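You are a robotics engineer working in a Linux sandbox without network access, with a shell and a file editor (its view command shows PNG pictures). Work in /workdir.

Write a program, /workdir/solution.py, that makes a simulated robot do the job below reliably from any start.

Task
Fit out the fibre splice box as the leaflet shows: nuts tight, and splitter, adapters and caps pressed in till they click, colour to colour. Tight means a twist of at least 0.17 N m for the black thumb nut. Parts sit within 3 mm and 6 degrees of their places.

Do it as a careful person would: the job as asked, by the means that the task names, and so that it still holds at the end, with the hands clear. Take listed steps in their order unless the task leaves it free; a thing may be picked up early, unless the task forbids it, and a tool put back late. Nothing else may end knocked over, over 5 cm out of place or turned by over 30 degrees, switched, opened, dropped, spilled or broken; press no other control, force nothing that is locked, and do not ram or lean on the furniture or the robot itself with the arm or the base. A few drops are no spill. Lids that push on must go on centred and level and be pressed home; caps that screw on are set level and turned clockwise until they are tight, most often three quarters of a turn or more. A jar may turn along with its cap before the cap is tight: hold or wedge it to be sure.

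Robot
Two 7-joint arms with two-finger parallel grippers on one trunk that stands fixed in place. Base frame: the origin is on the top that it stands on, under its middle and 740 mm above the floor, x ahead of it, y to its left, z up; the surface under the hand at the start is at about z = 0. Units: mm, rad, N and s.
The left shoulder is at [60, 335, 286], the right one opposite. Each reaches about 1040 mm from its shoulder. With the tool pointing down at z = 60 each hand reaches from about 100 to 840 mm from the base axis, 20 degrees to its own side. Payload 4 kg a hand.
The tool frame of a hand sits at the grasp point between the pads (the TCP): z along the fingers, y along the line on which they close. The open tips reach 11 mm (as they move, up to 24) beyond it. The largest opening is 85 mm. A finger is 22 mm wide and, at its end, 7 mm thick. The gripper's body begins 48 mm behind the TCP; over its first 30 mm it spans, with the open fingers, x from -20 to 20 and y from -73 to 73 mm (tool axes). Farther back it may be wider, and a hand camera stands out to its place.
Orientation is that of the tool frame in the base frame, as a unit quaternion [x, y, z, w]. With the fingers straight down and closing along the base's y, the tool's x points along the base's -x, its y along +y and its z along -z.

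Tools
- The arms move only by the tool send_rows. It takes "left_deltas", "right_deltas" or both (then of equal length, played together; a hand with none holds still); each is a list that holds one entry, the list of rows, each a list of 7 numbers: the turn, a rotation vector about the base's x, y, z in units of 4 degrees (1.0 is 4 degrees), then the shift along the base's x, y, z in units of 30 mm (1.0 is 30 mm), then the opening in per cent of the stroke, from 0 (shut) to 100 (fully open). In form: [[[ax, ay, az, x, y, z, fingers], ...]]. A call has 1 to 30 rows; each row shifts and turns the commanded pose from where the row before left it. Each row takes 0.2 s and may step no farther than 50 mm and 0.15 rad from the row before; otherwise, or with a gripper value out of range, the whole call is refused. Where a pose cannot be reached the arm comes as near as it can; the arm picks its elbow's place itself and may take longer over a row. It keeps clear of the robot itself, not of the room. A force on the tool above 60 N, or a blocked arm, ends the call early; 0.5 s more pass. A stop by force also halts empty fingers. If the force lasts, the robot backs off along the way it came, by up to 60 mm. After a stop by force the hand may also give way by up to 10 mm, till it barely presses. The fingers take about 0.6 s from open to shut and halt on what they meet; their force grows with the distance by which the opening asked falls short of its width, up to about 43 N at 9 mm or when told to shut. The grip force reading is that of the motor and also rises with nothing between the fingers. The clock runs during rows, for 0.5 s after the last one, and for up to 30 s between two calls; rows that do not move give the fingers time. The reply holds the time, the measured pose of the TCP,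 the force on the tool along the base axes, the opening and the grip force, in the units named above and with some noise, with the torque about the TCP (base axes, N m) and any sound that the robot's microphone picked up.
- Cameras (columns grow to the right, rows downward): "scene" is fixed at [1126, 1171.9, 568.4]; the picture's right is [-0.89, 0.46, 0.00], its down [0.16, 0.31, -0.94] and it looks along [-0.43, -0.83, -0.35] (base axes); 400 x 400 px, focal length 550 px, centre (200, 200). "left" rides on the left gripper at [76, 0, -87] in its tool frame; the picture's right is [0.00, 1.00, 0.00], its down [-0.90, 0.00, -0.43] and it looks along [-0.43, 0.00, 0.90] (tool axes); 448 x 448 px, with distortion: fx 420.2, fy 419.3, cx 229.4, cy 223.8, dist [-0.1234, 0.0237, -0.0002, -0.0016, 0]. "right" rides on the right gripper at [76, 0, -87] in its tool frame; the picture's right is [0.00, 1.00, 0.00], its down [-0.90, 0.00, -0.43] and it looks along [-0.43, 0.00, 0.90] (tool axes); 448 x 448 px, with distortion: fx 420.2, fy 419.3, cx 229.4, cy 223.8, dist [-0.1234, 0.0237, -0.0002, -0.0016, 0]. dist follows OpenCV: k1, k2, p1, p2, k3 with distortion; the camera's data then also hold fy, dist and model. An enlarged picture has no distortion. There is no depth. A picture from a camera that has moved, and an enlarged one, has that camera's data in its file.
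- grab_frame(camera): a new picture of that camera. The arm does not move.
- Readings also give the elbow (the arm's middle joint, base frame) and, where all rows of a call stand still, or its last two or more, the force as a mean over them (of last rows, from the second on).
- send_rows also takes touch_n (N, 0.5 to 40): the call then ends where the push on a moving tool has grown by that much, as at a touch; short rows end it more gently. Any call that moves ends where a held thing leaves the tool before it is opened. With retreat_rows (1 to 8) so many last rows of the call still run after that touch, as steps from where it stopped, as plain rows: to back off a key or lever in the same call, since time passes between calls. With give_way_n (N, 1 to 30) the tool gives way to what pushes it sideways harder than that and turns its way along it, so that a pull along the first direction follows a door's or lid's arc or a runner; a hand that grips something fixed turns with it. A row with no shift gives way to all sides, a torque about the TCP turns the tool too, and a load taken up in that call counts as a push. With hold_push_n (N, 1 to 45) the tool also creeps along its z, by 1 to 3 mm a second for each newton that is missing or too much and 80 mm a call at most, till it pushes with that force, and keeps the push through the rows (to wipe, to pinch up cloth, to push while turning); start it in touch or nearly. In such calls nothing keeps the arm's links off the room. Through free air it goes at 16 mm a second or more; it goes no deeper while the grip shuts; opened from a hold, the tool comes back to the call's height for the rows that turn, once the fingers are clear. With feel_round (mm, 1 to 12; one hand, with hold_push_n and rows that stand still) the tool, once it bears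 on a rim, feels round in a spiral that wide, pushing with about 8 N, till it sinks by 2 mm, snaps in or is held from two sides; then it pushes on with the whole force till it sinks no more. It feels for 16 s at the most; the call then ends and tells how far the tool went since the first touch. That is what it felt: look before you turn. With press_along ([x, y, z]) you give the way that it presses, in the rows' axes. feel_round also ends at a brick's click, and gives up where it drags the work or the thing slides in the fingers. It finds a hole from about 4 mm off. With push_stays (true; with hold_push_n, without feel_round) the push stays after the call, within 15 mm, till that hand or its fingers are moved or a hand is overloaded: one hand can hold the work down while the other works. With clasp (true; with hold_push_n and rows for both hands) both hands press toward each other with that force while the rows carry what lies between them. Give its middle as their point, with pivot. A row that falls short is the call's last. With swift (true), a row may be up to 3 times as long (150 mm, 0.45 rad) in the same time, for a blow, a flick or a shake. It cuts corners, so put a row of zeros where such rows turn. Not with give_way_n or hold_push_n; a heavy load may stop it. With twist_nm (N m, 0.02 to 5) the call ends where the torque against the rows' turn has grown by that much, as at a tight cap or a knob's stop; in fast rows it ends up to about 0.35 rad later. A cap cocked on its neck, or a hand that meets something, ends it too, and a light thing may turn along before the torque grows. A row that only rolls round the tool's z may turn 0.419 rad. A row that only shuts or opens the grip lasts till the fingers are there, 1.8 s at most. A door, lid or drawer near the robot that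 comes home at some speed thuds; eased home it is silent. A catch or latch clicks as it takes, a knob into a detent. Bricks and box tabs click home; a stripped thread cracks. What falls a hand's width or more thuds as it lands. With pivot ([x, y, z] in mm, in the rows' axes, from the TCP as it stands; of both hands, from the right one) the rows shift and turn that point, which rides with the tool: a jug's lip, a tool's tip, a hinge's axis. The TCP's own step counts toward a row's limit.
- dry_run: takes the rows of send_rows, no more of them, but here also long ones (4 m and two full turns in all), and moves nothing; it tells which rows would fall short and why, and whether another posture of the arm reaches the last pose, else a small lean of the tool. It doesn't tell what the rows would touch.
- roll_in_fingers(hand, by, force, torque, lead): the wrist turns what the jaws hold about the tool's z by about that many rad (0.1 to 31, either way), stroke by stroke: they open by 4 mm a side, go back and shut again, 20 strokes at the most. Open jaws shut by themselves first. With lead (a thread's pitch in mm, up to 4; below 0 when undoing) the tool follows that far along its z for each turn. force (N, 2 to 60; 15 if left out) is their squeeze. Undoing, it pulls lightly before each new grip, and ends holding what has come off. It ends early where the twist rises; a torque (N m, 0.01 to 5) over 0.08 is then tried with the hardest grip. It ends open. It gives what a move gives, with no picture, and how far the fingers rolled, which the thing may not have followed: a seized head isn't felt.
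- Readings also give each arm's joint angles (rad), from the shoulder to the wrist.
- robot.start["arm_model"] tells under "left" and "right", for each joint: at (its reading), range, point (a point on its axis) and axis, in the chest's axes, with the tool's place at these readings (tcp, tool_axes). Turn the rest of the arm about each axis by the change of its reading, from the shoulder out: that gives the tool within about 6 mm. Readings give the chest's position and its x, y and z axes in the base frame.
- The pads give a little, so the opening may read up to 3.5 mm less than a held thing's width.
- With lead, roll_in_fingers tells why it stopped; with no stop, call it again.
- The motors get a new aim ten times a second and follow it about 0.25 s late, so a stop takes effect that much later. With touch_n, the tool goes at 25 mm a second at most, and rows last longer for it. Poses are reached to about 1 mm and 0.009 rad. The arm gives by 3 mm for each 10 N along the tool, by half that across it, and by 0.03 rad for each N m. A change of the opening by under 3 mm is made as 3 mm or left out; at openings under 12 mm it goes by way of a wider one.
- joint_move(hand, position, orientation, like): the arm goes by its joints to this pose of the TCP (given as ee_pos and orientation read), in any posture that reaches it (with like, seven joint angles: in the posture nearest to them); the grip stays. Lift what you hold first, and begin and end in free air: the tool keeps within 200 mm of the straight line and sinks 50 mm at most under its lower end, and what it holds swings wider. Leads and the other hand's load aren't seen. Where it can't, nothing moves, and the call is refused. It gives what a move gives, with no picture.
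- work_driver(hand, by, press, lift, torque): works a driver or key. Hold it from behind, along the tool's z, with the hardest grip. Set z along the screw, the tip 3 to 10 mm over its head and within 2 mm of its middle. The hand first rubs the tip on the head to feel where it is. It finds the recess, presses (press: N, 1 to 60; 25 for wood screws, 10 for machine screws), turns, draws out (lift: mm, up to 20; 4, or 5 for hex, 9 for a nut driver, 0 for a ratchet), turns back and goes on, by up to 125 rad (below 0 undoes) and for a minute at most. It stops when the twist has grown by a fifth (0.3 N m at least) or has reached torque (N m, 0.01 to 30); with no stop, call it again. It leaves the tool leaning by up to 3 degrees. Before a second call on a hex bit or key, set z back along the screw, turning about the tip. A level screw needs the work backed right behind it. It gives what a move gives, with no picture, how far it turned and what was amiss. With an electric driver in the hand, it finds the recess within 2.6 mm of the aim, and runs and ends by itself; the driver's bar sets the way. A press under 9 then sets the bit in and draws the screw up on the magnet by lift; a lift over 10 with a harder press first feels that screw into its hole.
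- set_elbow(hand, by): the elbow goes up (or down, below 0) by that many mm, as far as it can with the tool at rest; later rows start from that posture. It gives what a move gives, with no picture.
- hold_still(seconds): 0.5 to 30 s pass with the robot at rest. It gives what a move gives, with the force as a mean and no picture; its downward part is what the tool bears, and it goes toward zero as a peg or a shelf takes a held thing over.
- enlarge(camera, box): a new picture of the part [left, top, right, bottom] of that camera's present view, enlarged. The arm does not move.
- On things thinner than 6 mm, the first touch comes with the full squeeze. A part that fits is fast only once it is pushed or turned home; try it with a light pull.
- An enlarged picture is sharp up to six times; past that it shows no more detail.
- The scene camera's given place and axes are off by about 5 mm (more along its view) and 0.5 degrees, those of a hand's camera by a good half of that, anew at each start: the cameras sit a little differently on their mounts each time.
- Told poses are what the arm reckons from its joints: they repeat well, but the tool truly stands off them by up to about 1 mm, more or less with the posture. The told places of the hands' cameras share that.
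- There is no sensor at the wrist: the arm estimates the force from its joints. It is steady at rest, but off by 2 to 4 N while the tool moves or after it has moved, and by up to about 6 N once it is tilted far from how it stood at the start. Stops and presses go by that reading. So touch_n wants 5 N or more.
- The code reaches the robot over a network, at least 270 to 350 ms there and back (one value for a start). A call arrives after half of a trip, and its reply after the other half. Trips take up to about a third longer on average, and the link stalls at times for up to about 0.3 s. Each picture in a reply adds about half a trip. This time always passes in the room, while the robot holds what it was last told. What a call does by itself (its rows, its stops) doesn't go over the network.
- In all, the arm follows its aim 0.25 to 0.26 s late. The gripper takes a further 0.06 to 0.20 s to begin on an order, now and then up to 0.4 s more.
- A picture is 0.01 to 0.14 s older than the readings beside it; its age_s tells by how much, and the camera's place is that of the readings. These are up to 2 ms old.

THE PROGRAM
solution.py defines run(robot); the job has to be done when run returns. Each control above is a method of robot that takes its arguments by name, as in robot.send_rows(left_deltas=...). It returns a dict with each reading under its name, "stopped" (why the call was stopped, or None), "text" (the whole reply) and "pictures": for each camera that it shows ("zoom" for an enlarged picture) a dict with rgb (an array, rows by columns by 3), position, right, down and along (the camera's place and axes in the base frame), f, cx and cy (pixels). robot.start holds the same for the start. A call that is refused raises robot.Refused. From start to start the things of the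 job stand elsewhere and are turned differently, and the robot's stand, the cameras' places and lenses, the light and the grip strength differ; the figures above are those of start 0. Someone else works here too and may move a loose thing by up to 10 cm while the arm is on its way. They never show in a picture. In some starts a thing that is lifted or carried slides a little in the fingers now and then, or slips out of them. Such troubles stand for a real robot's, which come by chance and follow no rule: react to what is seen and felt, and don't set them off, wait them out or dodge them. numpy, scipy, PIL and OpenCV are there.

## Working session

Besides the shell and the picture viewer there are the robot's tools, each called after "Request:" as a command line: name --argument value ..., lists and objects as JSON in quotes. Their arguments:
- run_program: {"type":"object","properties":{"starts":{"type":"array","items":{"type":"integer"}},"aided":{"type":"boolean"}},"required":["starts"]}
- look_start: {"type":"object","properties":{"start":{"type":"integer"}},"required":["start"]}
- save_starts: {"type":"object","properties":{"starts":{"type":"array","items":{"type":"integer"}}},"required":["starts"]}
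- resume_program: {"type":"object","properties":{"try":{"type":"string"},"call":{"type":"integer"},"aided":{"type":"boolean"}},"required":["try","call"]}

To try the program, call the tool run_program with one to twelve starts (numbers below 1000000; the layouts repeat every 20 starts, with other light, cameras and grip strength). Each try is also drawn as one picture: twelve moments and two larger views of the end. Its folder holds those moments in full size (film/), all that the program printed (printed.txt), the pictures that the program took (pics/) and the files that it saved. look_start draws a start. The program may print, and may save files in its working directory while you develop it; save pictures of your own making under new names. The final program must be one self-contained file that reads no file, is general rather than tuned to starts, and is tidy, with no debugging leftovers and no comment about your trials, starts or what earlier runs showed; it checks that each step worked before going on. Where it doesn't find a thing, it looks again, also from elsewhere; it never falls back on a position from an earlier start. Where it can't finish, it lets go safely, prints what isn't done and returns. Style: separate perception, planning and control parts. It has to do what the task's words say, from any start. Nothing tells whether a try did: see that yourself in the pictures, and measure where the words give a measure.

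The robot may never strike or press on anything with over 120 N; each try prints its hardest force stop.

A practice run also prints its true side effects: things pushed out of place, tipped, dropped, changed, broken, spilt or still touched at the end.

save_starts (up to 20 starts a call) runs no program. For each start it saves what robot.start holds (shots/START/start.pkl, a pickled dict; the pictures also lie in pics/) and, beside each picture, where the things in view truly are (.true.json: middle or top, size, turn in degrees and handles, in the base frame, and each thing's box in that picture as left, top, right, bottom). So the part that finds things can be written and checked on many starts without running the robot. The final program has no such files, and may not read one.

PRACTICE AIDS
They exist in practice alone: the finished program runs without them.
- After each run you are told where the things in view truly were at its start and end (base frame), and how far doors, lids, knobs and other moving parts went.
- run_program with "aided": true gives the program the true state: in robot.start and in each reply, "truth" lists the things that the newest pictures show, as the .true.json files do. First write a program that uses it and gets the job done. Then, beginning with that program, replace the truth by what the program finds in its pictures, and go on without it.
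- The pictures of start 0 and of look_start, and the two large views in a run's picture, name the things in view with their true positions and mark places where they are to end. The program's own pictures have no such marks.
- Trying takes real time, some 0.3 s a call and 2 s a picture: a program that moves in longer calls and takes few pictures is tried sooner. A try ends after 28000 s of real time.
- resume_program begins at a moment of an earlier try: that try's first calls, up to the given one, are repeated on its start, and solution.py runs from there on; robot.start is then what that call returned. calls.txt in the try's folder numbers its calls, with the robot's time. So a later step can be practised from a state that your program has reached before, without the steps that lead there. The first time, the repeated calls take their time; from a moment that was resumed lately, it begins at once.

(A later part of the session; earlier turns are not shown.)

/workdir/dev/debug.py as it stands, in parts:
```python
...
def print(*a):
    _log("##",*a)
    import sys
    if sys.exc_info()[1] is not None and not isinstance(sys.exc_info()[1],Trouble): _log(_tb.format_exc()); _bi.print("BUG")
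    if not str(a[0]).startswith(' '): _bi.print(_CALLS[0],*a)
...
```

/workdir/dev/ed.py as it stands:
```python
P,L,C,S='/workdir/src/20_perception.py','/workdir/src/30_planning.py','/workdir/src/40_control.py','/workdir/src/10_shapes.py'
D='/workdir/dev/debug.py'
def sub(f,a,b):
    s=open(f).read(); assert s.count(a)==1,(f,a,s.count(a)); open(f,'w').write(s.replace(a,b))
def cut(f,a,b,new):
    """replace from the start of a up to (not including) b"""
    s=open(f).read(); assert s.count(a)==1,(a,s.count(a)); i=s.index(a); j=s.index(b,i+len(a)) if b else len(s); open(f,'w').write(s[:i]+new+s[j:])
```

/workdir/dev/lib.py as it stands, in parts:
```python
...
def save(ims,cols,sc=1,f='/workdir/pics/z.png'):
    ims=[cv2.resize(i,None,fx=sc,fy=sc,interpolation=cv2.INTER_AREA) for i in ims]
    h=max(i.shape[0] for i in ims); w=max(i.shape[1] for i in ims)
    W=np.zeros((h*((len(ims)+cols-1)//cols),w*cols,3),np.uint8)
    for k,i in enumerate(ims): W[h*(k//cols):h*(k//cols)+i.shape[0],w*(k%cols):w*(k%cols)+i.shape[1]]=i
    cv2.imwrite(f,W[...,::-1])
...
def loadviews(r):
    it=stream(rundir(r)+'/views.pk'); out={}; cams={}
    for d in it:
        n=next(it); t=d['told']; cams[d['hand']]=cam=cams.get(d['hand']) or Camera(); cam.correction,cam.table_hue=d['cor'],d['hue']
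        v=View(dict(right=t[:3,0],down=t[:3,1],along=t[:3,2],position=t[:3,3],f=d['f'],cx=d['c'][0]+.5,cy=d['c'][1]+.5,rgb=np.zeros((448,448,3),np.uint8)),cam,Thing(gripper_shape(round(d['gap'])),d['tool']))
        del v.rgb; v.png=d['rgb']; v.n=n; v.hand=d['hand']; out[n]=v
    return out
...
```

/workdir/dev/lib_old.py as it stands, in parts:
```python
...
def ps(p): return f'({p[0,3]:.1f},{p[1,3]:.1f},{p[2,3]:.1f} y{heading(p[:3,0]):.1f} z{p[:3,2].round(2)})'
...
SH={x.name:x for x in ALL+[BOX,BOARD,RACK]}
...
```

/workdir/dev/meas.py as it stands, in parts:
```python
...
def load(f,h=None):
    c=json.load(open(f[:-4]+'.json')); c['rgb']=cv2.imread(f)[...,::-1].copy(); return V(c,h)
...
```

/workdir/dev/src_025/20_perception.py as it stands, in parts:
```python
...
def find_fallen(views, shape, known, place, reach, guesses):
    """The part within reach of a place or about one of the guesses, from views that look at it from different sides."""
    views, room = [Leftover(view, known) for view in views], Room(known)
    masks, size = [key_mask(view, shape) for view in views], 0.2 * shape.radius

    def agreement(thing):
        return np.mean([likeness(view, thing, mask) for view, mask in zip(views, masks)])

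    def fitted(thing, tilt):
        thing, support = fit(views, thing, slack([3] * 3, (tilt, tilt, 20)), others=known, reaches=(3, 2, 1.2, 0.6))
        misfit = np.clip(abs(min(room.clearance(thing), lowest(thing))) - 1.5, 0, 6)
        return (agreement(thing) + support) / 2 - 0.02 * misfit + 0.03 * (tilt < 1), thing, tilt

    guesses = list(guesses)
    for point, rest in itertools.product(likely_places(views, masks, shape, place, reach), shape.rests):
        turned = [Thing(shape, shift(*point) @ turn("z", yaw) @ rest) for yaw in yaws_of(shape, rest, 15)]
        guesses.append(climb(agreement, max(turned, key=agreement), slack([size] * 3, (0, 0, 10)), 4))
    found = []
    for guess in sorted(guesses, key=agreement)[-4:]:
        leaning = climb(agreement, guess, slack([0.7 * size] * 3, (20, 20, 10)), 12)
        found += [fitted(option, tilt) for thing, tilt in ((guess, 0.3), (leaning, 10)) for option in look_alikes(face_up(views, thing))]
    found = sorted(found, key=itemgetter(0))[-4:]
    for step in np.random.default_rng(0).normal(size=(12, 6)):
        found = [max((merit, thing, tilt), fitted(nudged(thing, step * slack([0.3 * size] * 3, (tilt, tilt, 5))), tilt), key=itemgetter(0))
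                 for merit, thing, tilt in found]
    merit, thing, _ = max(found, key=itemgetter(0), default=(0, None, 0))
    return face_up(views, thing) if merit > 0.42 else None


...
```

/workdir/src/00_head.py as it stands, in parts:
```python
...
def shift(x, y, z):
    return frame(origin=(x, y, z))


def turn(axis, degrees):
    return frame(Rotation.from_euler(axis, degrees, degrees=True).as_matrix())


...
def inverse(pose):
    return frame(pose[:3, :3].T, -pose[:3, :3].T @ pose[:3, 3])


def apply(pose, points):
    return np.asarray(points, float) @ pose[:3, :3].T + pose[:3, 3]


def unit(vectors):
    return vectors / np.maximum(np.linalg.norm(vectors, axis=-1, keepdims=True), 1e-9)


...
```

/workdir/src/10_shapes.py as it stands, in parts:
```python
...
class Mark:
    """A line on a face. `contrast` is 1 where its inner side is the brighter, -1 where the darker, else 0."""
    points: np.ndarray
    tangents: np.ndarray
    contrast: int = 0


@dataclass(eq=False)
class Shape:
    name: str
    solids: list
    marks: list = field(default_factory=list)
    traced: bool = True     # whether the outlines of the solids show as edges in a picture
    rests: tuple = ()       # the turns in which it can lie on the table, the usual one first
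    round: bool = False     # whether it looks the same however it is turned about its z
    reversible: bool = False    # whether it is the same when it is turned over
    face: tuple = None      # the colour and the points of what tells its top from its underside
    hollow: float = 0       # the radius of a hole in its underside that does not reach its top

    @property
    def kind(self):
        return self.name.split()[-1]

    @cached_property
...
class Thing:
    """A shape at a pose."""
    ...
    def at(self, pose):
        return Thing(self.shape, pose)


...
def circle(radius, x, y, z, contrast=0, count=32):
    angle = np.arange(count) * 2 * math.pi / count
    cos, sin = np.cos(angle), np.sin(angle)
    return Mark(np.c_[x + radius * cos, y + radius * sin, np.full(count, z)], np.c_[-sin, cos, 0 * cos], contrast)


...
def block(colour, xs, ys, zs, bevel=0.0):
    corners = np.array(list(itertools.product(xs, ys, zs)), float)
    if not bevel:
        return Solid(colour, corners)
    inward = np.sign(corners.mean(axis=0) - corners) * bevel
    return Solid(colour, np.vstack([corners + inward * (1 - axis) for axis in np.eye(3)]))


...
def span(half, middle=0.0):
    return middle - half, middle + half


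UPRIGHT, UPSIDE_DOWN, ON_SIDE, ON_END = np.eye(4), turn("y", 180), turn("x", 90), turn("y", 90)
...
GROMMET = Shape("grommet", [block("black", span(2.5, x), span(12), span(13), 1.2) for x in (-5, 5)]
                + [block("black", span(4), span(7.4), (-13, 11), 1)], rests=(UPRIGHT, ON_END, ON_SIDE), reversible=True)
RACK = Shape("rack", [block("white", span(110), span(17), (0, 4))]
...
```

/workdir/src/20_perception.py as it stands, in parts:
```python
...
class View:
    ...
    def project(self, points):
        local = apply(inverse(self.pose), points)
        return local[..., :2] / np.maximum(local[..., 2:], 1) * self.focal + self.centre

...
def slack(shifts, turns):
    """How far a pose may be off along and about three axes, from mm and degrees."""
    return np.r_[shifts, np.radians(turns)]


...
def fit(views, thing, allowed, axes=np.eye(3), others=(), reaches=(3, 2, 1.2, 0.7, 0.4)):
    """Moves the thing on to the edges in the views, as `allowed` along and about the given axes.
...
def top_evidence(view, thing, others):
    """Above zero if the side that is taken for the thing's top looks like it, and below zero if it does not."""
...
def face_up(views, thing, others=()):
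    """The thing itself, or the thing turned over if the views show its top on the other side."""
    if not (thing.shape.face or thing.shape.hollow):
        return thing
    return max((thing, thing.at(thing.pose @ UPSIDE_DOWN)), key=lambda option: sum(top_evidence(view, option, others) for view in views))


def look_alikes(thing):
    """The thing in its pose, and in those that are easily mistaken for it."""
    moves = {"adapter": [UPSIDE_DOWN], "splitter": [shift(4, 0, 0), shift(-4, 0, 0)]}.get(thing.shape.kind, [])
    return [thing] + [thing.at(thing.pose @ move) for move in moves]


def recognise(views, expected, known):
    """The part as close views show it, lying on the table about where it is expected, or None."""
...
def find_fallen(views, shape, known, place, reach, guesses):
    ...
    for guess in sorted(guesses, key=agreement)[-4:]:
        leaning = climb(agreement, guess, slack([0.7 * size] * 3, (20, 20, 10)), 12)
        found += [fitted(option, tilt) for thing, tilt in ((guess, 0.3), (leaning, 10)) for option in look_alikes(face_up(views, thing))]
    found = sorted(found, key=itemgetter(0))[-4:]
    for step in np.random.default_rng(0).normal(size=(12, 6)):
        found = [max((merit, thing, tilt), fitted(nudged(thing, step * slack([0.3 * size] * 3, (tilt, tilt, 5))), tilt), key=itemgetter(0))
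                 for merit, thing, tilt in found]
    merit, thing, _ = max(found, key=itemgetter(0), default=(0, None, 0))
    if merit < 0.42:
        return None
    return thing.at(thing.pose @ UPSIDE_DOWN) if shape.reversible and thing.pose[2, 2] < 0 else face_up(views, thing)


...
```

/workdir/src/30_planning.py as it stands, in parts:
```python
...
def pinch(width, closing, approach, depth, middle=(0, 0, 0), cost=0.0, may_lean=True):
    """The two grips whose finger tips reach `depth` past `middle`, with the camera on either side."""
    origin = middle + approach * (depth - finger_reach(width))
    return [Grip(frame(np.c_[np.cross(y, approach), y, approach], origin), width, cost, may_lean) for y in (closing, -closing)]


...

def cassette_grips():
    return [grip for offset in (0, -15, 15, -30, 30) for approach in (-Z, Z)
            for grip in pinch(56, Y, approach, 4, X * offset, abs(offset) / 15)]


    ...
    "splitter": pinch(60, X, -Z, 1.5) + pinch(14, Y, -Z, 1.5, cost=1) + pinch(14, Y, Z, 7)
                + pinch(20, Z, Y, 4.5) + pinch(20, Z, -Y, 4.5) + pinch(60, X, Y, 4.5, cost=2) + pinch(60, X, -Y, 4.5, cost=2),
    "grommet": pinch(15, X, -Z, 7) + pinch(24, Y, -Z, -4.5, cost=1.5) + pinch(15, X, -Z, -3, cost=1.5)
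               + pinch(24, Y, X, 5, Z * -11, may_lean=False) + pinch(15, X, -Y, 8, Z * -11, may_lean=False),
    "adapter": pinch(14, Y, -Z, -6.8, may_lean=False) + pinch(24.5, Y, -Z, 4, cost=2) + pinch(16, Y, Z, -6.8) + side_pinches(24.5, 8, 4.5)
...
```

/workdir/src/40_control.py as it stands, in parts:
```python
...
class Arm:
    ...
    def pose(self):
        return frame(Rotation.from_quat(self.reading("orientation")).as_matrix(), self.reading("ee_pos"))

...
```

View /workdir/runs/028_start181/film.png

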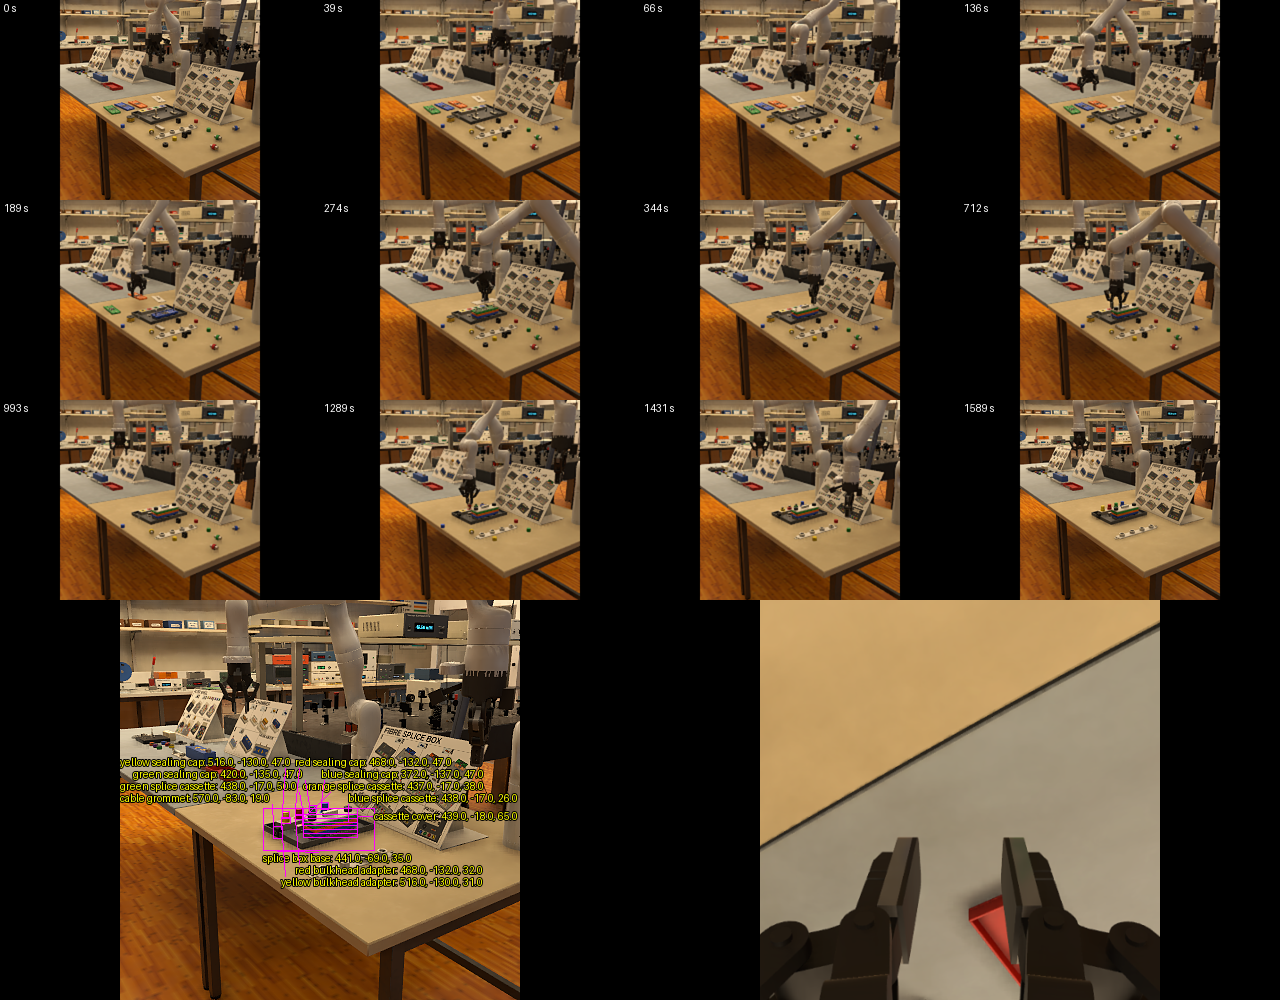

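```bash
cd /workdir; python3 - <<'E'
import pickle
C=pickle.load(open('/workdir/dev/rec.pk','rb'))
for c in C:
    if c['name']=='grommet' and c['tilt']>5: print(c['run'],c['ns'],c['centre'],c['yaw'],c['tilt'])
E
python3 - <<'E'
import json,glob
for f in glob.glob('/workdir/shots/0/pics/*.true.json')[:3]:
    d=json.load(open(f)); print(d.keys())
    for t in d['things']:
        if 'grom' in t['name'] or 'drum' in t['name']: print(t)
E
```

```text
023_start68 [705, 708] [508.0, 171.0, 16.0] -80.0 90
023_start68 [727, 730] [470.0, 280.0, 12.0] 0.0 90
023_start75 [645, 648] [490.0, -96.0, 14.0] -1.0 90
023_start75 [697, 700] [490.0, -96.0, 14.0] -1.0 90
023_start75 [715, 718] [490.0, -96.0, 14.0] -1.0 90
023_start75 [724, 727] [490.0, -96.0, 14.0] -1.0 90
023_start78 [558, 561] [499.0, -184.0, 18.0] 17.0 90
023_start78 [596, 599] [499.0, -184.0, 18.0] 17.0 90
023_start78 [614, 617] [499.0, -184.0, 18.0] 17.0 90
023_start78 [623, 626] [499.0, -184.0, 18.0] 17.0 90
023_start82 [510, 513] [506.0, 180.0, 8.0] -146.0 90
025_start60 [583, 586] [439.0, 375.0, 12.0] 23.0 90
025_start69 [518, 521] [617.0, 340.0, 12.0] 110.0 90
025_start70 [653, 656] [345.0, 156.0, 8.0] -29.0 90
025_start70 [675, 678] [471.0, -219.0, 8.0] 180.0 90
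025_start72 [599, 602] [565.0, 232.0, 8.0] -14.0 90
025_start74 [627, 630] [430.0, 307.0, 8.0] 32.0 90
025_start74 [648, 651] [490.0, 280.0, 8.0] 0.0 90
027_start163 [471, 474] [623.0, 75.0, 8.0] -55.0 90
027_start163 [527, 530] [620.0, 156.0, 10.0] 90.0 103
027_start163 [534, 537] [620.0, 156.0, 10.0] 90.0 103
027_start168 [465, 468] [478.0, 107.0, 12.0] 145.0 90
027_start168 [552, 555] [470.0, 281.0, 12.0] 0.0 90
027_start177 [887, 890] [497.0, 265.0, 8.0] 174.0 90
027_start177 [908, 911] [550.0, 280.0, 8.0] -180.0 90
dict_keys(['time_s', 'things'])
{'name': 'cable grommet', 'centre': [373.0, 197.0, 13.0], 'size': [15.0, 24.0, 26.0], 'yaw': 169.0, 'tilt': 0, 'foot_top_z': [0.0, 26.0], 'box': [286, 232, 296, 246]}
{'name': 'cable grommet', 'centre': [431.0, 420.0, 13.0], 'size': [15.0, 24.0, 26.0], 'yaw': 7.0, 'tilt': 0, 'foot_top_z': [0.0, 26.0], 'box': [325, 277, 339, 294]}
{'name': 'slack fibre drum', 'centre': [653.0, -170.0, 13.0], 'size': [45.0, 43.0, 26.0], 'yaw': -154.0, 'tilt': 0, 'foot_top_z': [0.0, 26.0], 'box': [120, 202, 137, 216]}
dict_keys(['time_s', 'things'])
{'name': 'cable grommet', 'centre': [373.0, 197.0, 13.0], 'size': [15.0, 24.0, 26.0], 'yaw': 169.0, 'tilt': 0, 'foot_top_z': [0.0, 26.0]}
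{'name': 'cable grommet', 'centre': [431.0, 420.0, 13.0], 'size': [15.0, 24.0, 26.0], 'yaw': 7.0, 'tilt': 0, 'foot_top_z': [0.0, 26.0]}
{'name': 'slack fibre drum', 'centre': [653.0, -170.0, 13.0], 'size': [45.0, 43.0, 26.0], 'yaw': -154.0, 'tilt': 0, 'foot_top_z': [0.0, 26.0], 'box': [264, 259, 311, 310]}
dict_keys(['time_s', 'things'])
{'name': 'cable grommet', 'centre': [373.0, 197.0, 13.0], 'size': [15.0, 24.0, 26.0], 'yaw': 169.0, 'tilt': 0, 'foot_top_z': [0.0, 26.0], 'box': [219, 55, 248, 78]}
{'name': 'cable grommet', 'centre': [431.0, 420.0, 13.0], 'size': [15.0, 24.0, 26.0], 'yaw': 7.0, 'tilt': 0, 'foot_top_z': [0.0, 26.0], 'box': [437, 119, 465, 142]}
{'name': 'slack fibre drum', 'centre': [653.0, -170.0, 13.0], 'size': [45.0, 43.0, 26.0], 'yaw': -154.0, 'tilt': 0, 'foot_top_z': [0.0, 26.0]}
```

```bash
cd /workdir/dev && cat > t29.py <<'E'
from lib import *
ims=[]
for a in sys.argv[1:]:
    r,ns=a.split(':'); V=loadviews(r)
    for n in map(int,ns.split(',')):
        im=(255*(V[n].rgb[90:358,90:358]/255)**0.45).astype(np.uint8); im=cv2.resize(im,(360,360),interpolation=cv2.INTER_CUBIC); cv2.putText(im,r[-3:]+':'+str(n),(2,14),0,0.5,(255,0,255)); ims.append(im)
save(ims,4,1)
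E
python3 t29.py 025_start60:583,586 025_start69:518 027_start168:552 028_start183:325,328,350 027_start177:908
```

```text
(no output)
```

View /workdir/pics/z.png

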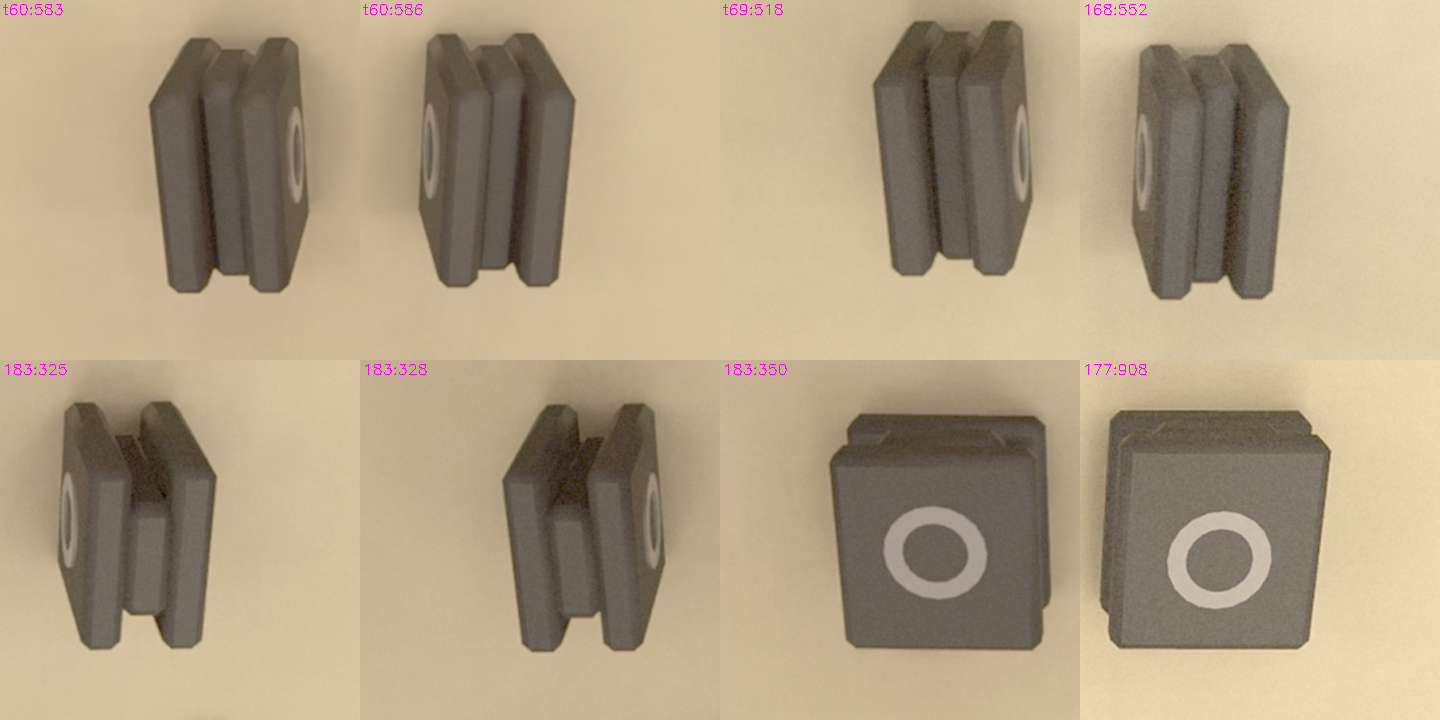

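```bash
cd /workdir/dev && cat > t30.py <<'E'
from lib import *
C=pickle.load(open('rec.pk','rb')); ims=[]; run=None
def warp(v,pose,f,half,label):
    g=np.linspace(-half,half,280); a,b=np.meshgrid(g,-g); px=v.project(apply(pose,f(a,b))).astype(np.float32)
    im=(255*(cv2.remap(v.rgb,px,None,cv2.INTER_CUBIC).clip(0,255)/255)**0.45).astype(np.uint8); im[140,::4]=im[::4,140]=(255,0,255); cv2.putText(im,label,(2,14),0,0.5,(255,0,255)); return im
n={}
for c in C:
    if c['got'] is None or c['name'] not in('grommet','drum') or c['centre'][2]>13.5: continue
    key=(c['name'],c['tilt'],c['centre'][2])
    if n.get(key,0)>=(5 if c['name']=='grommet' else 2) or c['centre'][2] in(10,12): continue
    if c['run']!=run: run=c['run']; V=loadviews(run)
    v=V[c['ns'][0]]; p=c['got']; e=unit(apply(inverse(p),v.pose[:3,3]))
    if c['name']=='grommet':
        if abs(e[0])<0.33: continue
        ims.append((key,warp(v,p,lambda a,b:np.dstack([0*a+7.5*np.sign(e[0]),a,b]),15,f'{key}')))
    else: ims.append((key,warp(v,p,lambda a,b:np.dstack([a,b,0*a+13]),24,f'{key}')))
    n[key]=n.get(key,0)+1
save([i for k,i in sorted(ims,key=lambda x:x[0])],5,1)
E
python3 t30.py
```

```text
(no output)
```

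View /workdir/pics/z.png

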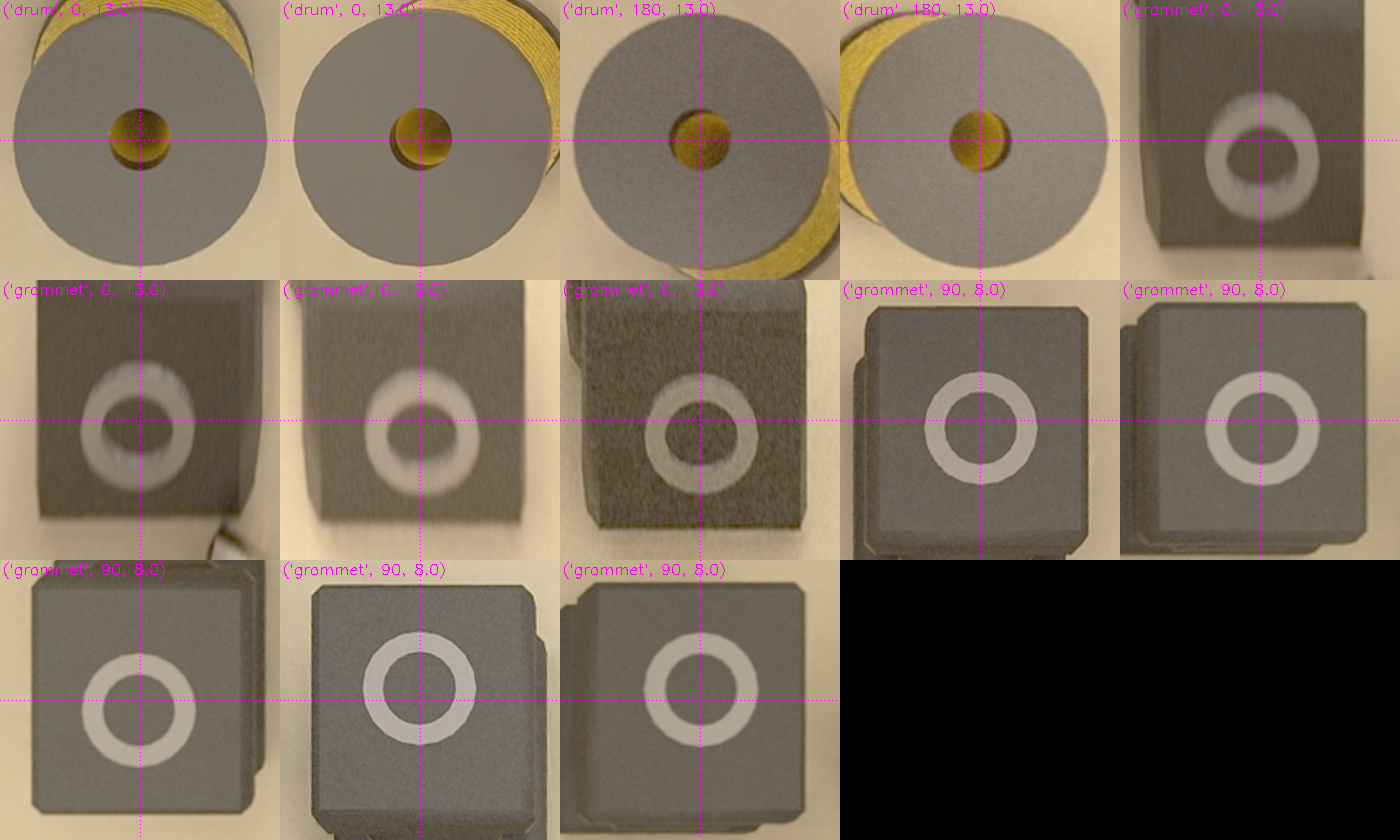

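```bash
cd /workdir && cp -r src dev/src_028 && cd dev && python3 - <<'E'
from ed import *
sub(S,'''    contrast: int = 0

''','''    contrast: int = 0

    def turned(self, pose):
        return Mark(apply(pose, self.points), apply(pose, self.tangents), self.contrast)

''')
sub(S,'''                + [block("black", span(4), span(7.4), (-13, 11), 1)], rests=(UPRIGHT, ON_END, ON_SIDE), reversible=True)''',
'''                + [block("black", span(2.6), span(7.4), span(13), 1)],
                [circle(radius, side, 0, 7.7, contrast, 20).turned(turn("y", 90 * side))
                 for side in (-1, 1) for radius, contrast in ((6, 1), (3.8, -1))], rests=(UPRIGHT, ON_END, ON_SIDE), reversible=True)''')
sub(S,'# whether it is the same when it is turned over','# whether it fits as well when it is turned over')
sub(P,'''    moves = {"adapter": [UPSIDE_DOWN], "splitter": [shift(4, 0, 0), shift(-4, 0, 0)]}.get(thing.shape.kind, [])
    return [thing] + [thing.at(thing.pose @ move) for move in moves]''','''    moves = {"adapter": [UPSIDE_DOWN], "grommet": [UPSIDE_DOWN], "splitter": [shift(4, 0, 0), shift(-4, 0, 0)]}
    return [thing] + [thing.at(thing.pose @ move) for move in moves.get(thing.shape.kind, [])]''')
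sub(P,'''    if not (thing.shape.face or thing.shape.hollow):
        return thing
    return max((thing, thing.at(thing.pose @ UPSIDE_DOWN)), key=lambda option: sum(top_evidence(view, option, others) for view in views))''',
'''    over = thing.at(thing.pose @ UPSIDE_DOWN)
    if thing.shape.face or thing.shape.hollow:
        return max((thing, over), key=lambda option: sum(top_evidence(view, option, others) for view in views))
    return over if thing.shape.reversible and over.pose[2, 2] > 0.4 else thing''')
sub(P,'''    if merit < 0.42:
        return None
    return thing.at(thing.pose @ UPSIDE_DOWN) if shape.reversible and thing.pose[2, 2] < 0 else face_up(views, thing)''','''    return face_up(views, thing) if merit > 0.42 else None''')
E
sed -i 's#src_027#src_028#' lib_old.py
cat > t31.py <<'E'
import sys
exec(f'from {sys.argv[1]} import *')
import os
C=pickle.load(open('rec.pk','rb')); run=None
for c in C:
    if c['name']!='grommet' or c['centre'][2]>13.5: continue
    if c['run']!=run: run=c['run']; V=loadviews(run)
    views=[V[n] for n in c['ns']]; o=[Thing(SH[n],p) for n,p in c['others']]
    r=recognise(views,Thing(GROMMET,c['pose']),o)
    s=[round(fit(views,t,slack((1,1,0.7),(0.3,0.3,1)),others=o,reaches=(0.4,0.25))[1],2) for t in look_alikes(r)]
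    print(run,c['ns'],c['tilt'],ps(r.pose),s)
E
export OMP_NUM_THREADS=1 OPENBLAS_NUM_THREADS=1; python3 t31.py lib > /tmp/a0 & python3 t31.py lib_old > /tmp/a1; wait; paste /tmp/a0 <(cut -d'(' -f2 /tmp/a1) | awk '$0~/\] (90|103)/ || NR%4==0' | cut -c1-190; cat t24.py
```

```text
023_start68 [648, 651] 0 (665.8,55.8,12.4 y40.0 z[ 0. -0.  1.]) [0.79, 0.7]	665.8,55.8,12.4 y40.0 z[ 0. -0.  1.]) [0.87]
023_start68 [727, 730] 90 (469.5,279.5,11.3 y-0.7 z[-0.01 -1.    0.  ]) [0.76, 0.68]	469.5,279.5,11.3 y-0.7 z[-0.01 -1.    0.  ]) [0.82]
023_start69 [688, 691] 0 (641.9,358.2,12.3 y125.0 z[0. 0. 1.]) [0.8, 0.66]	641.9,358.2,12.4 y125.1 z[0. 0. 1.]) [0.85]
023_start74 [632, 635] 0 (415.4,279.1,12.3 y40.1 z[ 0. -0.  1.]) [0.8, 0.68]	415.4,279.1,12.3 y40.1 z[ 0. -0.  1.]) [0.86]
023_start78 [632, 635] 0 (358.9,349.5,11.7 y28.7 z[-0. -0.  1.]) [0.67, 0.61]	359.0,349.4,11.7 y28.7 z[ 0. -0.  1.]) [0.78]
023_start82 [510, 513] 90 (505.8,180.5,7.9 y-121.7 z[ 0.65  0.76 -0.  ]) [0.83, 0.67]	505.8,180.5,7.9 y-10.4 z[0.65 0.76 0.  ]) [0.77]
025_start60 [524, 527] 0 (372.8,197.6,12.3 y169.2 z[ 0. -0.  1.]) [0.65, 0.63]	372.8,197.6,12.3 y169.2 z[ 0. -0.  1.]) [0.65]
025_start60 [583, 586] 90 (439.3,374.9,11.6 y-156.2 z[-0.4   0.92  0.  ]) [0.65, 0.62]	439.3,374.9,11.7 y-156.1 z[-0.4   0.91  0.  ]) [0.72]
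025_start64 [455, 458] 0 (426.8,354.1,12.8 y163.5 z[-0.  0.  1.]) [0.82, 0.75]	426.8,354.0,12.8 y163.5 z[-0.  0.  1.]) [0.89]
025_start69 [482, 485] 0 (642.3,358.2,12.9 y125.0 z[0. 0. 1.]) [0.8, 0.68]	642.3,358.3,12.9 y125.0 z[0. 0. 1.]) [0.84]
025_start69 [518, 521] 90 (615.6,339.8,11.6 y110.0 z[ 0.94  0.34 -0.  ]) [0.75, 0.64]	615.6,339.8,11.6 y-70.0 z[-0.94 -0.34  0.  ]) [0.79]
025_start70 [653, 656] 90 (344.8,155.6,6.7 y-33.6 z[-0.87  0.49 -0.  ]) [0.76, 0.61]	344.8,155.7,6.6 y-63.3 z[-0.87  0.49 -0.  ]) [0.73]
025_start70 [675, 678] 90 (471.0,-219.7,7.1 y-64.1 z[ 1. -0.  0.]) [0.75, 0.59]	471.0,-219.7,7.1 y129.3 z[ 1. -0. -0.]) [0.77]
025_start72 [567, 570] 0 (565.6,367.5,12.1 y137.5 z[-0. -0.  1.]) [0.75, 0.74]	565.5,367.5,12.1 y137.5 z[-0. -0.  1.]) [0.88]
025_start72 [599, 602] 90 (565.1,232.0,6.9 y148.3 z[ 0.97 -0.24  0.  ]) [0.82, 0.68]	565.1,232.0,6.9 y-104.1 z[-0.97  0.24  0.  ]) [0.76]
025_start74 [627, 630] 90 (429.2,306.9,7.0 y9.0 z[-0.83 -0.55  0.  ]) [0.75, 0.59]	429.2,306.9,7.0 y179.7 z[ 0.83  0.55 -0.  ]) [0.73]
025_start74 [648, 651] 90 (489.6,279.7,7.3 y175.9 z[-1.  0. -0.]) [0.72, 0.57]	489.6,279.7,7.2 y-142.3 z[ 1. -0. -0.]) [0.74]
025_start78 [563, 566] 0 (546.5,238.5,12.8 y143.2 z[-0. -0.  1.]) [0.8, 0.67]	546.5,238.5,12.8 y143.2 z[-0. -0.  1.]) [0.85]
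025_start82 [534, 537] 0 (484.4,172.7,13.4 y19.0 z[ 0. -0.  1.]) [0.82, 0.71]	484.4,172.7,13.4 y19.0 z[ 0. -0.  1.]) [0.88]
027_start161 [515, 518] 0 (427.7,87.6,13.0 y8.8 z[ 0. -0.  1.]) [0.8, 0.69]	427.7,87.6,13.0 y8.8 z[-0. -0.  1.]) [0.87]
027_start163 [471, 474] 90 (623.7,74.3,7.9 y76.2 z[ 0.58 -0.82  0.  ]) [0.82, 0.69]	623.7,74.3,7.8 y-120.4 z[-0.58  0.82 -0.  ]) [0.74]
027_start163 [527, 530] 103 (619.2,155.4,8.1 y83.0 z[-0.06  1.    0.  ]) [0.47, 0.42]	619.4,155.3,8.0 y47.3 z[-0.03  1.    0.  ]) [0.52]
027_start163 [534, 537] 103 (620.5,156.3,8.4 y130.3 z[0.05 1.   0.  ]) [0.47, 0.44]	620.2,156.9,8.3 y176.0 z[-0.02 -1.   -0.  ]) [0.48]
027_start164 [568, 571] 0 (470.9,-239.5,13.1 y0.3 z[-0.  0.  1.]) [0.81, 0.67]	470.9,-239.5,13.1 y0.3 z[-0.  0.  1.]) [0.84]
027_start167 [660, 663] 0 (332.3,76.0,12.3 y25.2 z[ 0. -0.  1.]) [0.76, 0.66]	332.3,76.0,12.4 y25.2 z[ 0. -0.  1.]) [0.86]
027_start168 [465, 468] 90 (478.2,107.4,12.9 y145.2 z[ 0. -0.  1.]) [0.54, 0.46]	478.2,107.4,12.9 y145.2 z[ 0. -0.  1.]) [0.54]
027_start168 [552, 555] 90 (470.3,280.4,11.7 y-180.0 z[-0.  1.  0.]) [0.8, 0.73]	470.4,280.4,11.7 y-180.0 z[-0.  1.  0.]) [0.83]
027_start171 [349, 352] 0 (522.2,179.8,13.0 y22.3 z[ 0. -0.  1.]) [0.9, 0.78]	522.2,179.8,13.1 y22.3 z[ 0. -0.  1.]) [0.91]
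027_start177 [887, 890] 90 (497.5,265.1,7.3 y-23.4 z[ 1.   -0.04  0.  ]) [0.94, 0.79]	497.5,265.1,7.3 y-61.3 z[ 1.   -0.04  0.  ]) [0.89]
027_start177 [908, 911] 90 (550.6,280.0,7.5 y38.9 z[1. 0. 0.]) [0.78, 0.64]	550.6,280.0,7.5 y99.3 z[ 1.  0. -0.]) [0.8]
027_start179 [416, 419] 0 (766.1,188.3,12.9 y76.4 z[-0.  0.  1.]) [0.79, 0.73]	766.0,188.3,12.9 y76.4 z[-0.  0.  1.]) [0.85]
import os; os.environ['OMP_NUM_THREADS']=os.environ['OPENBLAS_NUM_THREADS']='1'
from lib import *
cv2.setNumThreads(1)
from multiprocessing import Pool
def one(r):
    V=loadviews(r); out=[]; n=0; L={l.split()[1]:l for l in open(rundir(r)+'/log.txt') if l.startswith('   held')}
    for tag,ns,a,b,o in loadfits(r):
        if tag=='held':
            v=V[ns[0]]; c=fit_held(v,a,v.gripper.pose); n+=1; del v.rgb
            if (b is None)!=(c is None) or (b and distance(b.pose,c.pose)>1.2):
                d=lambda t:t and (v.gripper.pose[:3,:3].T@(t.pose-a.pose)[:3,3]).round(1)
                l=L[str(ns[0])]; T=eval(l[l.rindex(" [('T"):]) if "[('T" in l else None
                out.append(f'{r} {ns} {a.shape.name} {d(b)} -> {d(c)} true {T and d(a.at(shift(*T[0][1])@shift(*-7*(a.shape is COVER)*a.pose[:3,2])))}')
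    return n,out
with Pool(2) as p:
    N=0
    for n,o in p.imap(one,[os.path.basename(d) for a in sys.argv[1:] for d in sorted(glob.glob(f'/workdir/runs/{a}*'))]):
        N+=n
        for x in o: print(x,flush=True)
print(N)
```

```bash
cd /workdir/dev && python3 - <<'E'
from ed import *
sub(L,'''               + pinch(24, Y, X, 5, Z * -11, may_lean=False) + pinch(15, X, -Y, 8, Z * -11, may_lean=False),''',
'''               + either_side(pinch(24, Y, X, 5, Z * -11, may_lean=False) + pinch(15, X, Y, 8, Z * -11, may_lean=False)),''')
sub(L,'''                + pinch(20, Z, Y, 4.5) + pinch(20, Z, -Y, 4.5) + pinch(60, X, Y, 4.5, cost=2) + pinch(60, X, -Y, 4.5, cost=2),''',
'''                + either_side(pinch(20, Z, Y, 4.5) + pinch(60, X, Y, 4.5, cost=2)),''')
sub(L,'''def cassette_grips():''','''def either_side(grips):
    return grips + [grip.turned(turn("z", 180)) for grip in grips]


def cassette_grips():''')
E
cat t4.py; python3 t4.py; python3 t24.py 028
```

```text
from lib import *
# every shape in every rest: plan pick -> handover / set down until it can be placed
r='019_start28'; V=loadviews(r); sv=[v for n,v in V.items() if n<40][:10]; tm=TableMap(sv)
st=[Thing(SH[n],p) for n,p in pickle.load(open(glob.glob(rundir(r)+'/stock*.pk')[0],'rb'))]; start=pickle.load(open('../shots/8/start.pkl','rb'))
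R={h:Reach(start,h) for h in HANDS}; box=[t for t in st if t.shape is BOX][0]; poses={h:fingers_down(460,400*R[h].side,300,90*R[h].side) for h in HANDS}
room=Room([t for t in st if t.shape in(BOX,BOARD,RACK)]); seen=set()
for step in leaflet():
    if step.shape.kind in seen: continue
    seen.add(step.shape.kind); seat=box.pose@step.seat
    for k,rest in enumerate(step.shape.rests):
        out=[]
        for place,yaw in (((520,300),20),((520,300),110),((500,-280),200),((640,-250),290)):
            t=Thing(step.shape,shift(*place,0)@turn('z',yaw)@resting(step.shape,rest)); d=''
            for it in range(4):
                pk=next(picks(t,seat,R,room,poses),None)
                if pk is None: d+='nopick'; break
                h,g=pk.hand,pk.grip; d+=f'{h[0]}{g.width:.0f}'
                if next(placings(R[h],room,seat,t.shape,g),None): d+='!'; break
                oh=HANDS[1-HANDS.index(h)]; pl=free_places(tm,room,R[h])
                for hg in handover_grips(t.shape,g):
                    if next(handover_poses(R[h],R[oh],room,[p+(0,0,110) for p in pl[:40]]+[(480,0,200)],g,hg),None) is not None: h,g=oh,hg; d+=f'H{g.width:.0f}'; break
                if next(placings(R[h],room,seat,t.shape,g),None): d+='!'; break
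                p=next(settings_down(R[h],room,free_places(tm,room,R[h]),t.shape,g),None)
                if p is None: d+='noroom'; break
                d+=f'D({lowest(gripper(p@g.tool,g.width)):.0f}) '; t=t.at(p)
            out.append(d)
        print(step.shape.kind,k,rest[2,:3].round(),out,flush=True)
cassette 0 [0. 0. 1.] ['l56!', 'l56!', 'r56!', 'r56!']
cassette 1 [-0.  0. -1.] ['l56H56!', 'l56H56!', 'r56H56!', 'r56H56!']
cover 0 [0. 0. 1.] ['l12!', 'l12!', 'r12!', 'r12!']
cover 1 [-0.  0. -1.] ['l56H12!', 'l56H12!', 'r56H12!', 'r56H12!']
cover 2 [ 0.  1. -1.] ['l56H12!', 'r56H12!', 'r56H12!', 'l56H12!']
nut 0 [0. 0. 1.] ['l24!', 'l24!', 'r24!', 'r24!']
nut 1 [0. 1. 0.] ['l24H24!', 'l24H24!', 'r24H24!', 'r24H24!']
drum 0 [0. 0. 1.] ['l44!', 'l44!', 'r44!', 'r44!']
drum 1 [0. 1. 0.] ['l44H44!', 'l44H44!', 'r44H44!', 'r44H44!']
splitter 0 [0. 1. 0.] ['l20H60!', 'l20H60!', 'r20H60!', 'r20H60!']
splitter 1 [0. 0. 1.] ['l60!', 'l60!', 'r60!', 'r60!']
splitter 2 [-0.  0. -1.] ['l14H60!', 'l14H60!', 'r14H60!', 'r14H60!']
grommet 0 [0. 0. 1.] ['l15!', 'l15!', 'r15!', 'r15!']
grommet 1 [-1.  0.  0.] ['l24H15!', 'l24H15!', 'r24H15!', 'r24H15!']
grommet 2 [0. 1. 0.] ['l15H15!', 'l15H15!', 'r15H15!', 'r15H15!']
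adapter 0 [0. 1. 0.] ['l24H14!', 'l24H14!', 'r24H14!', 'r24H14!']
adapter 1 [0. 1. 0.] ['l24H14!', 'r24H14!', 'r24H14!', 'r24H14!']
adapter 2 [0. 0. 1.] ['l14!', 'l14!', 'r14!', 'r14!']
adapter 3 [-0.  0. -1.] ['l16H14!', 'l16H14!', 'r16H14!', 'r16H14!']
cap 0 [0. 0. 1.] ['l21!', 'l21!', 'r21!', 'r21!']
cap 1 [0. 1. 0.] ['l21H21!', 'l21H21!', 'r21H21!', 'r21H21!']
028_start190 [394] blue adapter [-0.4  0.3  0.1] -> None true None
565
```

```bash
cd /workdir; ls; ls dev; cat dev/build.sh; wc -l src/*; cat src/00_head.py
```

```text
dev
pics
runs
shots
solution.py
src
start0
a.py
b.py
build.sh
cal0.pkl
cal1.pkl
cases.pk
col.py
debug.py
e.py
ed.py
found
lg.sh
lib.py
lib_old.py
m1.py
m2.py
m3.py
m4.py
meas.py
mini.py
mkcases.py
mkrec.py
mont.py
rec.pk
show.py
show2.py
src_020
src_021
src_022
src_024
src_025
src_027
src_028
sv.py
t1.py
t10.py
t11.py
t12.py
t13.py
t14.py
t15.py
t16.py
t17.py
t18.py
t19.py
t2.py
t20.py
t21.py
t22.py
t23.py
t24.py
t25.py
t26.py
t27.py
t28.py
t29.py
t3.py
t30.py
t31.py
t4.py
t5.py
t6.py
t7.py
t8.py
t9.py
tmp_motion.py
x_drop.py
x_elbow.py
x_pos.py
x_press.py
x_sub.py
#!/bin/bash
cd /workdir
if [ "$1" = final ]; then cat src/*.py > solution.py; else cat src/*.py dev/debug.py $1 > solution.py; fi
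python3 -c "import ast;ast.parse(open('solution.py').read())" && wc -l solution.py
    95 src/00_head.py
   250 src/10_shapes.py
   652 src/20_perception.py
   444 src/30_planning.py
   726 src/40_control.py
  2167 total
"""Fits out the fibre splice box as its leaflet shows, with two arms and their hand cameras.

The file has five parts: geometry, shapes, perception, planning and control. `run` is at its end.
Lengths are in mm, and poses are 4 x 4 matrices in the base frame unless a name says otherwise.
"""
import heapq
import itertools
import math
from collections import deque
from dataclasses import dataclass, field, replace
from functools import cached_property, lru_cache, partial
from operator import itemgetter

import cv2
import numpy as np
from scipy.optimize import least_squares
from scipy.spatial import ConvexHull, cKDTree
from scipy.spatial.transform import Rotation

HANDS = ("left", "right")


# ======================================================================================
# Geometry
# ======================================================================================

def frame(rotation=None, origin=(0, 0, 0)):
    pose = np.eye(4)
    if rotation is not None:
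        pose[:3, :3] = rotation
    pose[:3, 3] = origin
    return pose


def shift(x, y, z):
    return frame(origin=(x, y, z))


def turn(axis, degrees):
    return frame(Rotation.from_euler(axis, degrees, degrees=True).as_matrix())


def twist(vector):
    """The pose for a shift (first three numbers) and a rotation vector (last three)."""
    return frame(cv2.Rodrigues(np.array(vector[3:], float))[0], vector[:3])


def untwist(pose):
    return np.r_[pose[:3, 3], Rotation.from_matrix(pose[:3, :3]).as_rotvec()]


def inverse(pose):
    return frame(pose[:3, :3].T, -pose[:3, :3].T @ pose[:3, 3])


def apply(pose, points):
    return np.asarray(points, float) @ pose[:3, :3].T + pose[:3, 3]


def unit(vectors):
    return vectors / np.maximum(np.linalg.norm(vectors, axis=-1, keepdims=True), 1e-9)


def between(points, low, high):
    """The points that lie in the block with these two corners."""
    for axis in (2, 1, 0):
        points = points[(points[:, axis] > low[axis]) & (points[:, axis] < high[axis])]
    return points


def heading(vector):
    return math.degrees(math.atan2(vector[1], vector[0]))


def angle_between(a, b):
    return math.degrees(math.acos(np.clip(np.dot(unit(np.asarray(a, float)), unit(np.asarray(b, float))), -1, 1)))


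def distance(a, b):
    return float(np.linalg.norm(a[:3, 3] - b[:3, 3]))


def raised(pose, height):
    return shift(0, 0, height) @ pose


def at_height(pose, height):
    return raised(pose, height - pose[2, 3])


def fingers_down(x, y, z, yaw):
    """The tool pose with the fingers straight down and the camera looking towards `yaw`."""
    return shift(x, y, z) @ turn("z", yaw) @ turn("y", 180)
```

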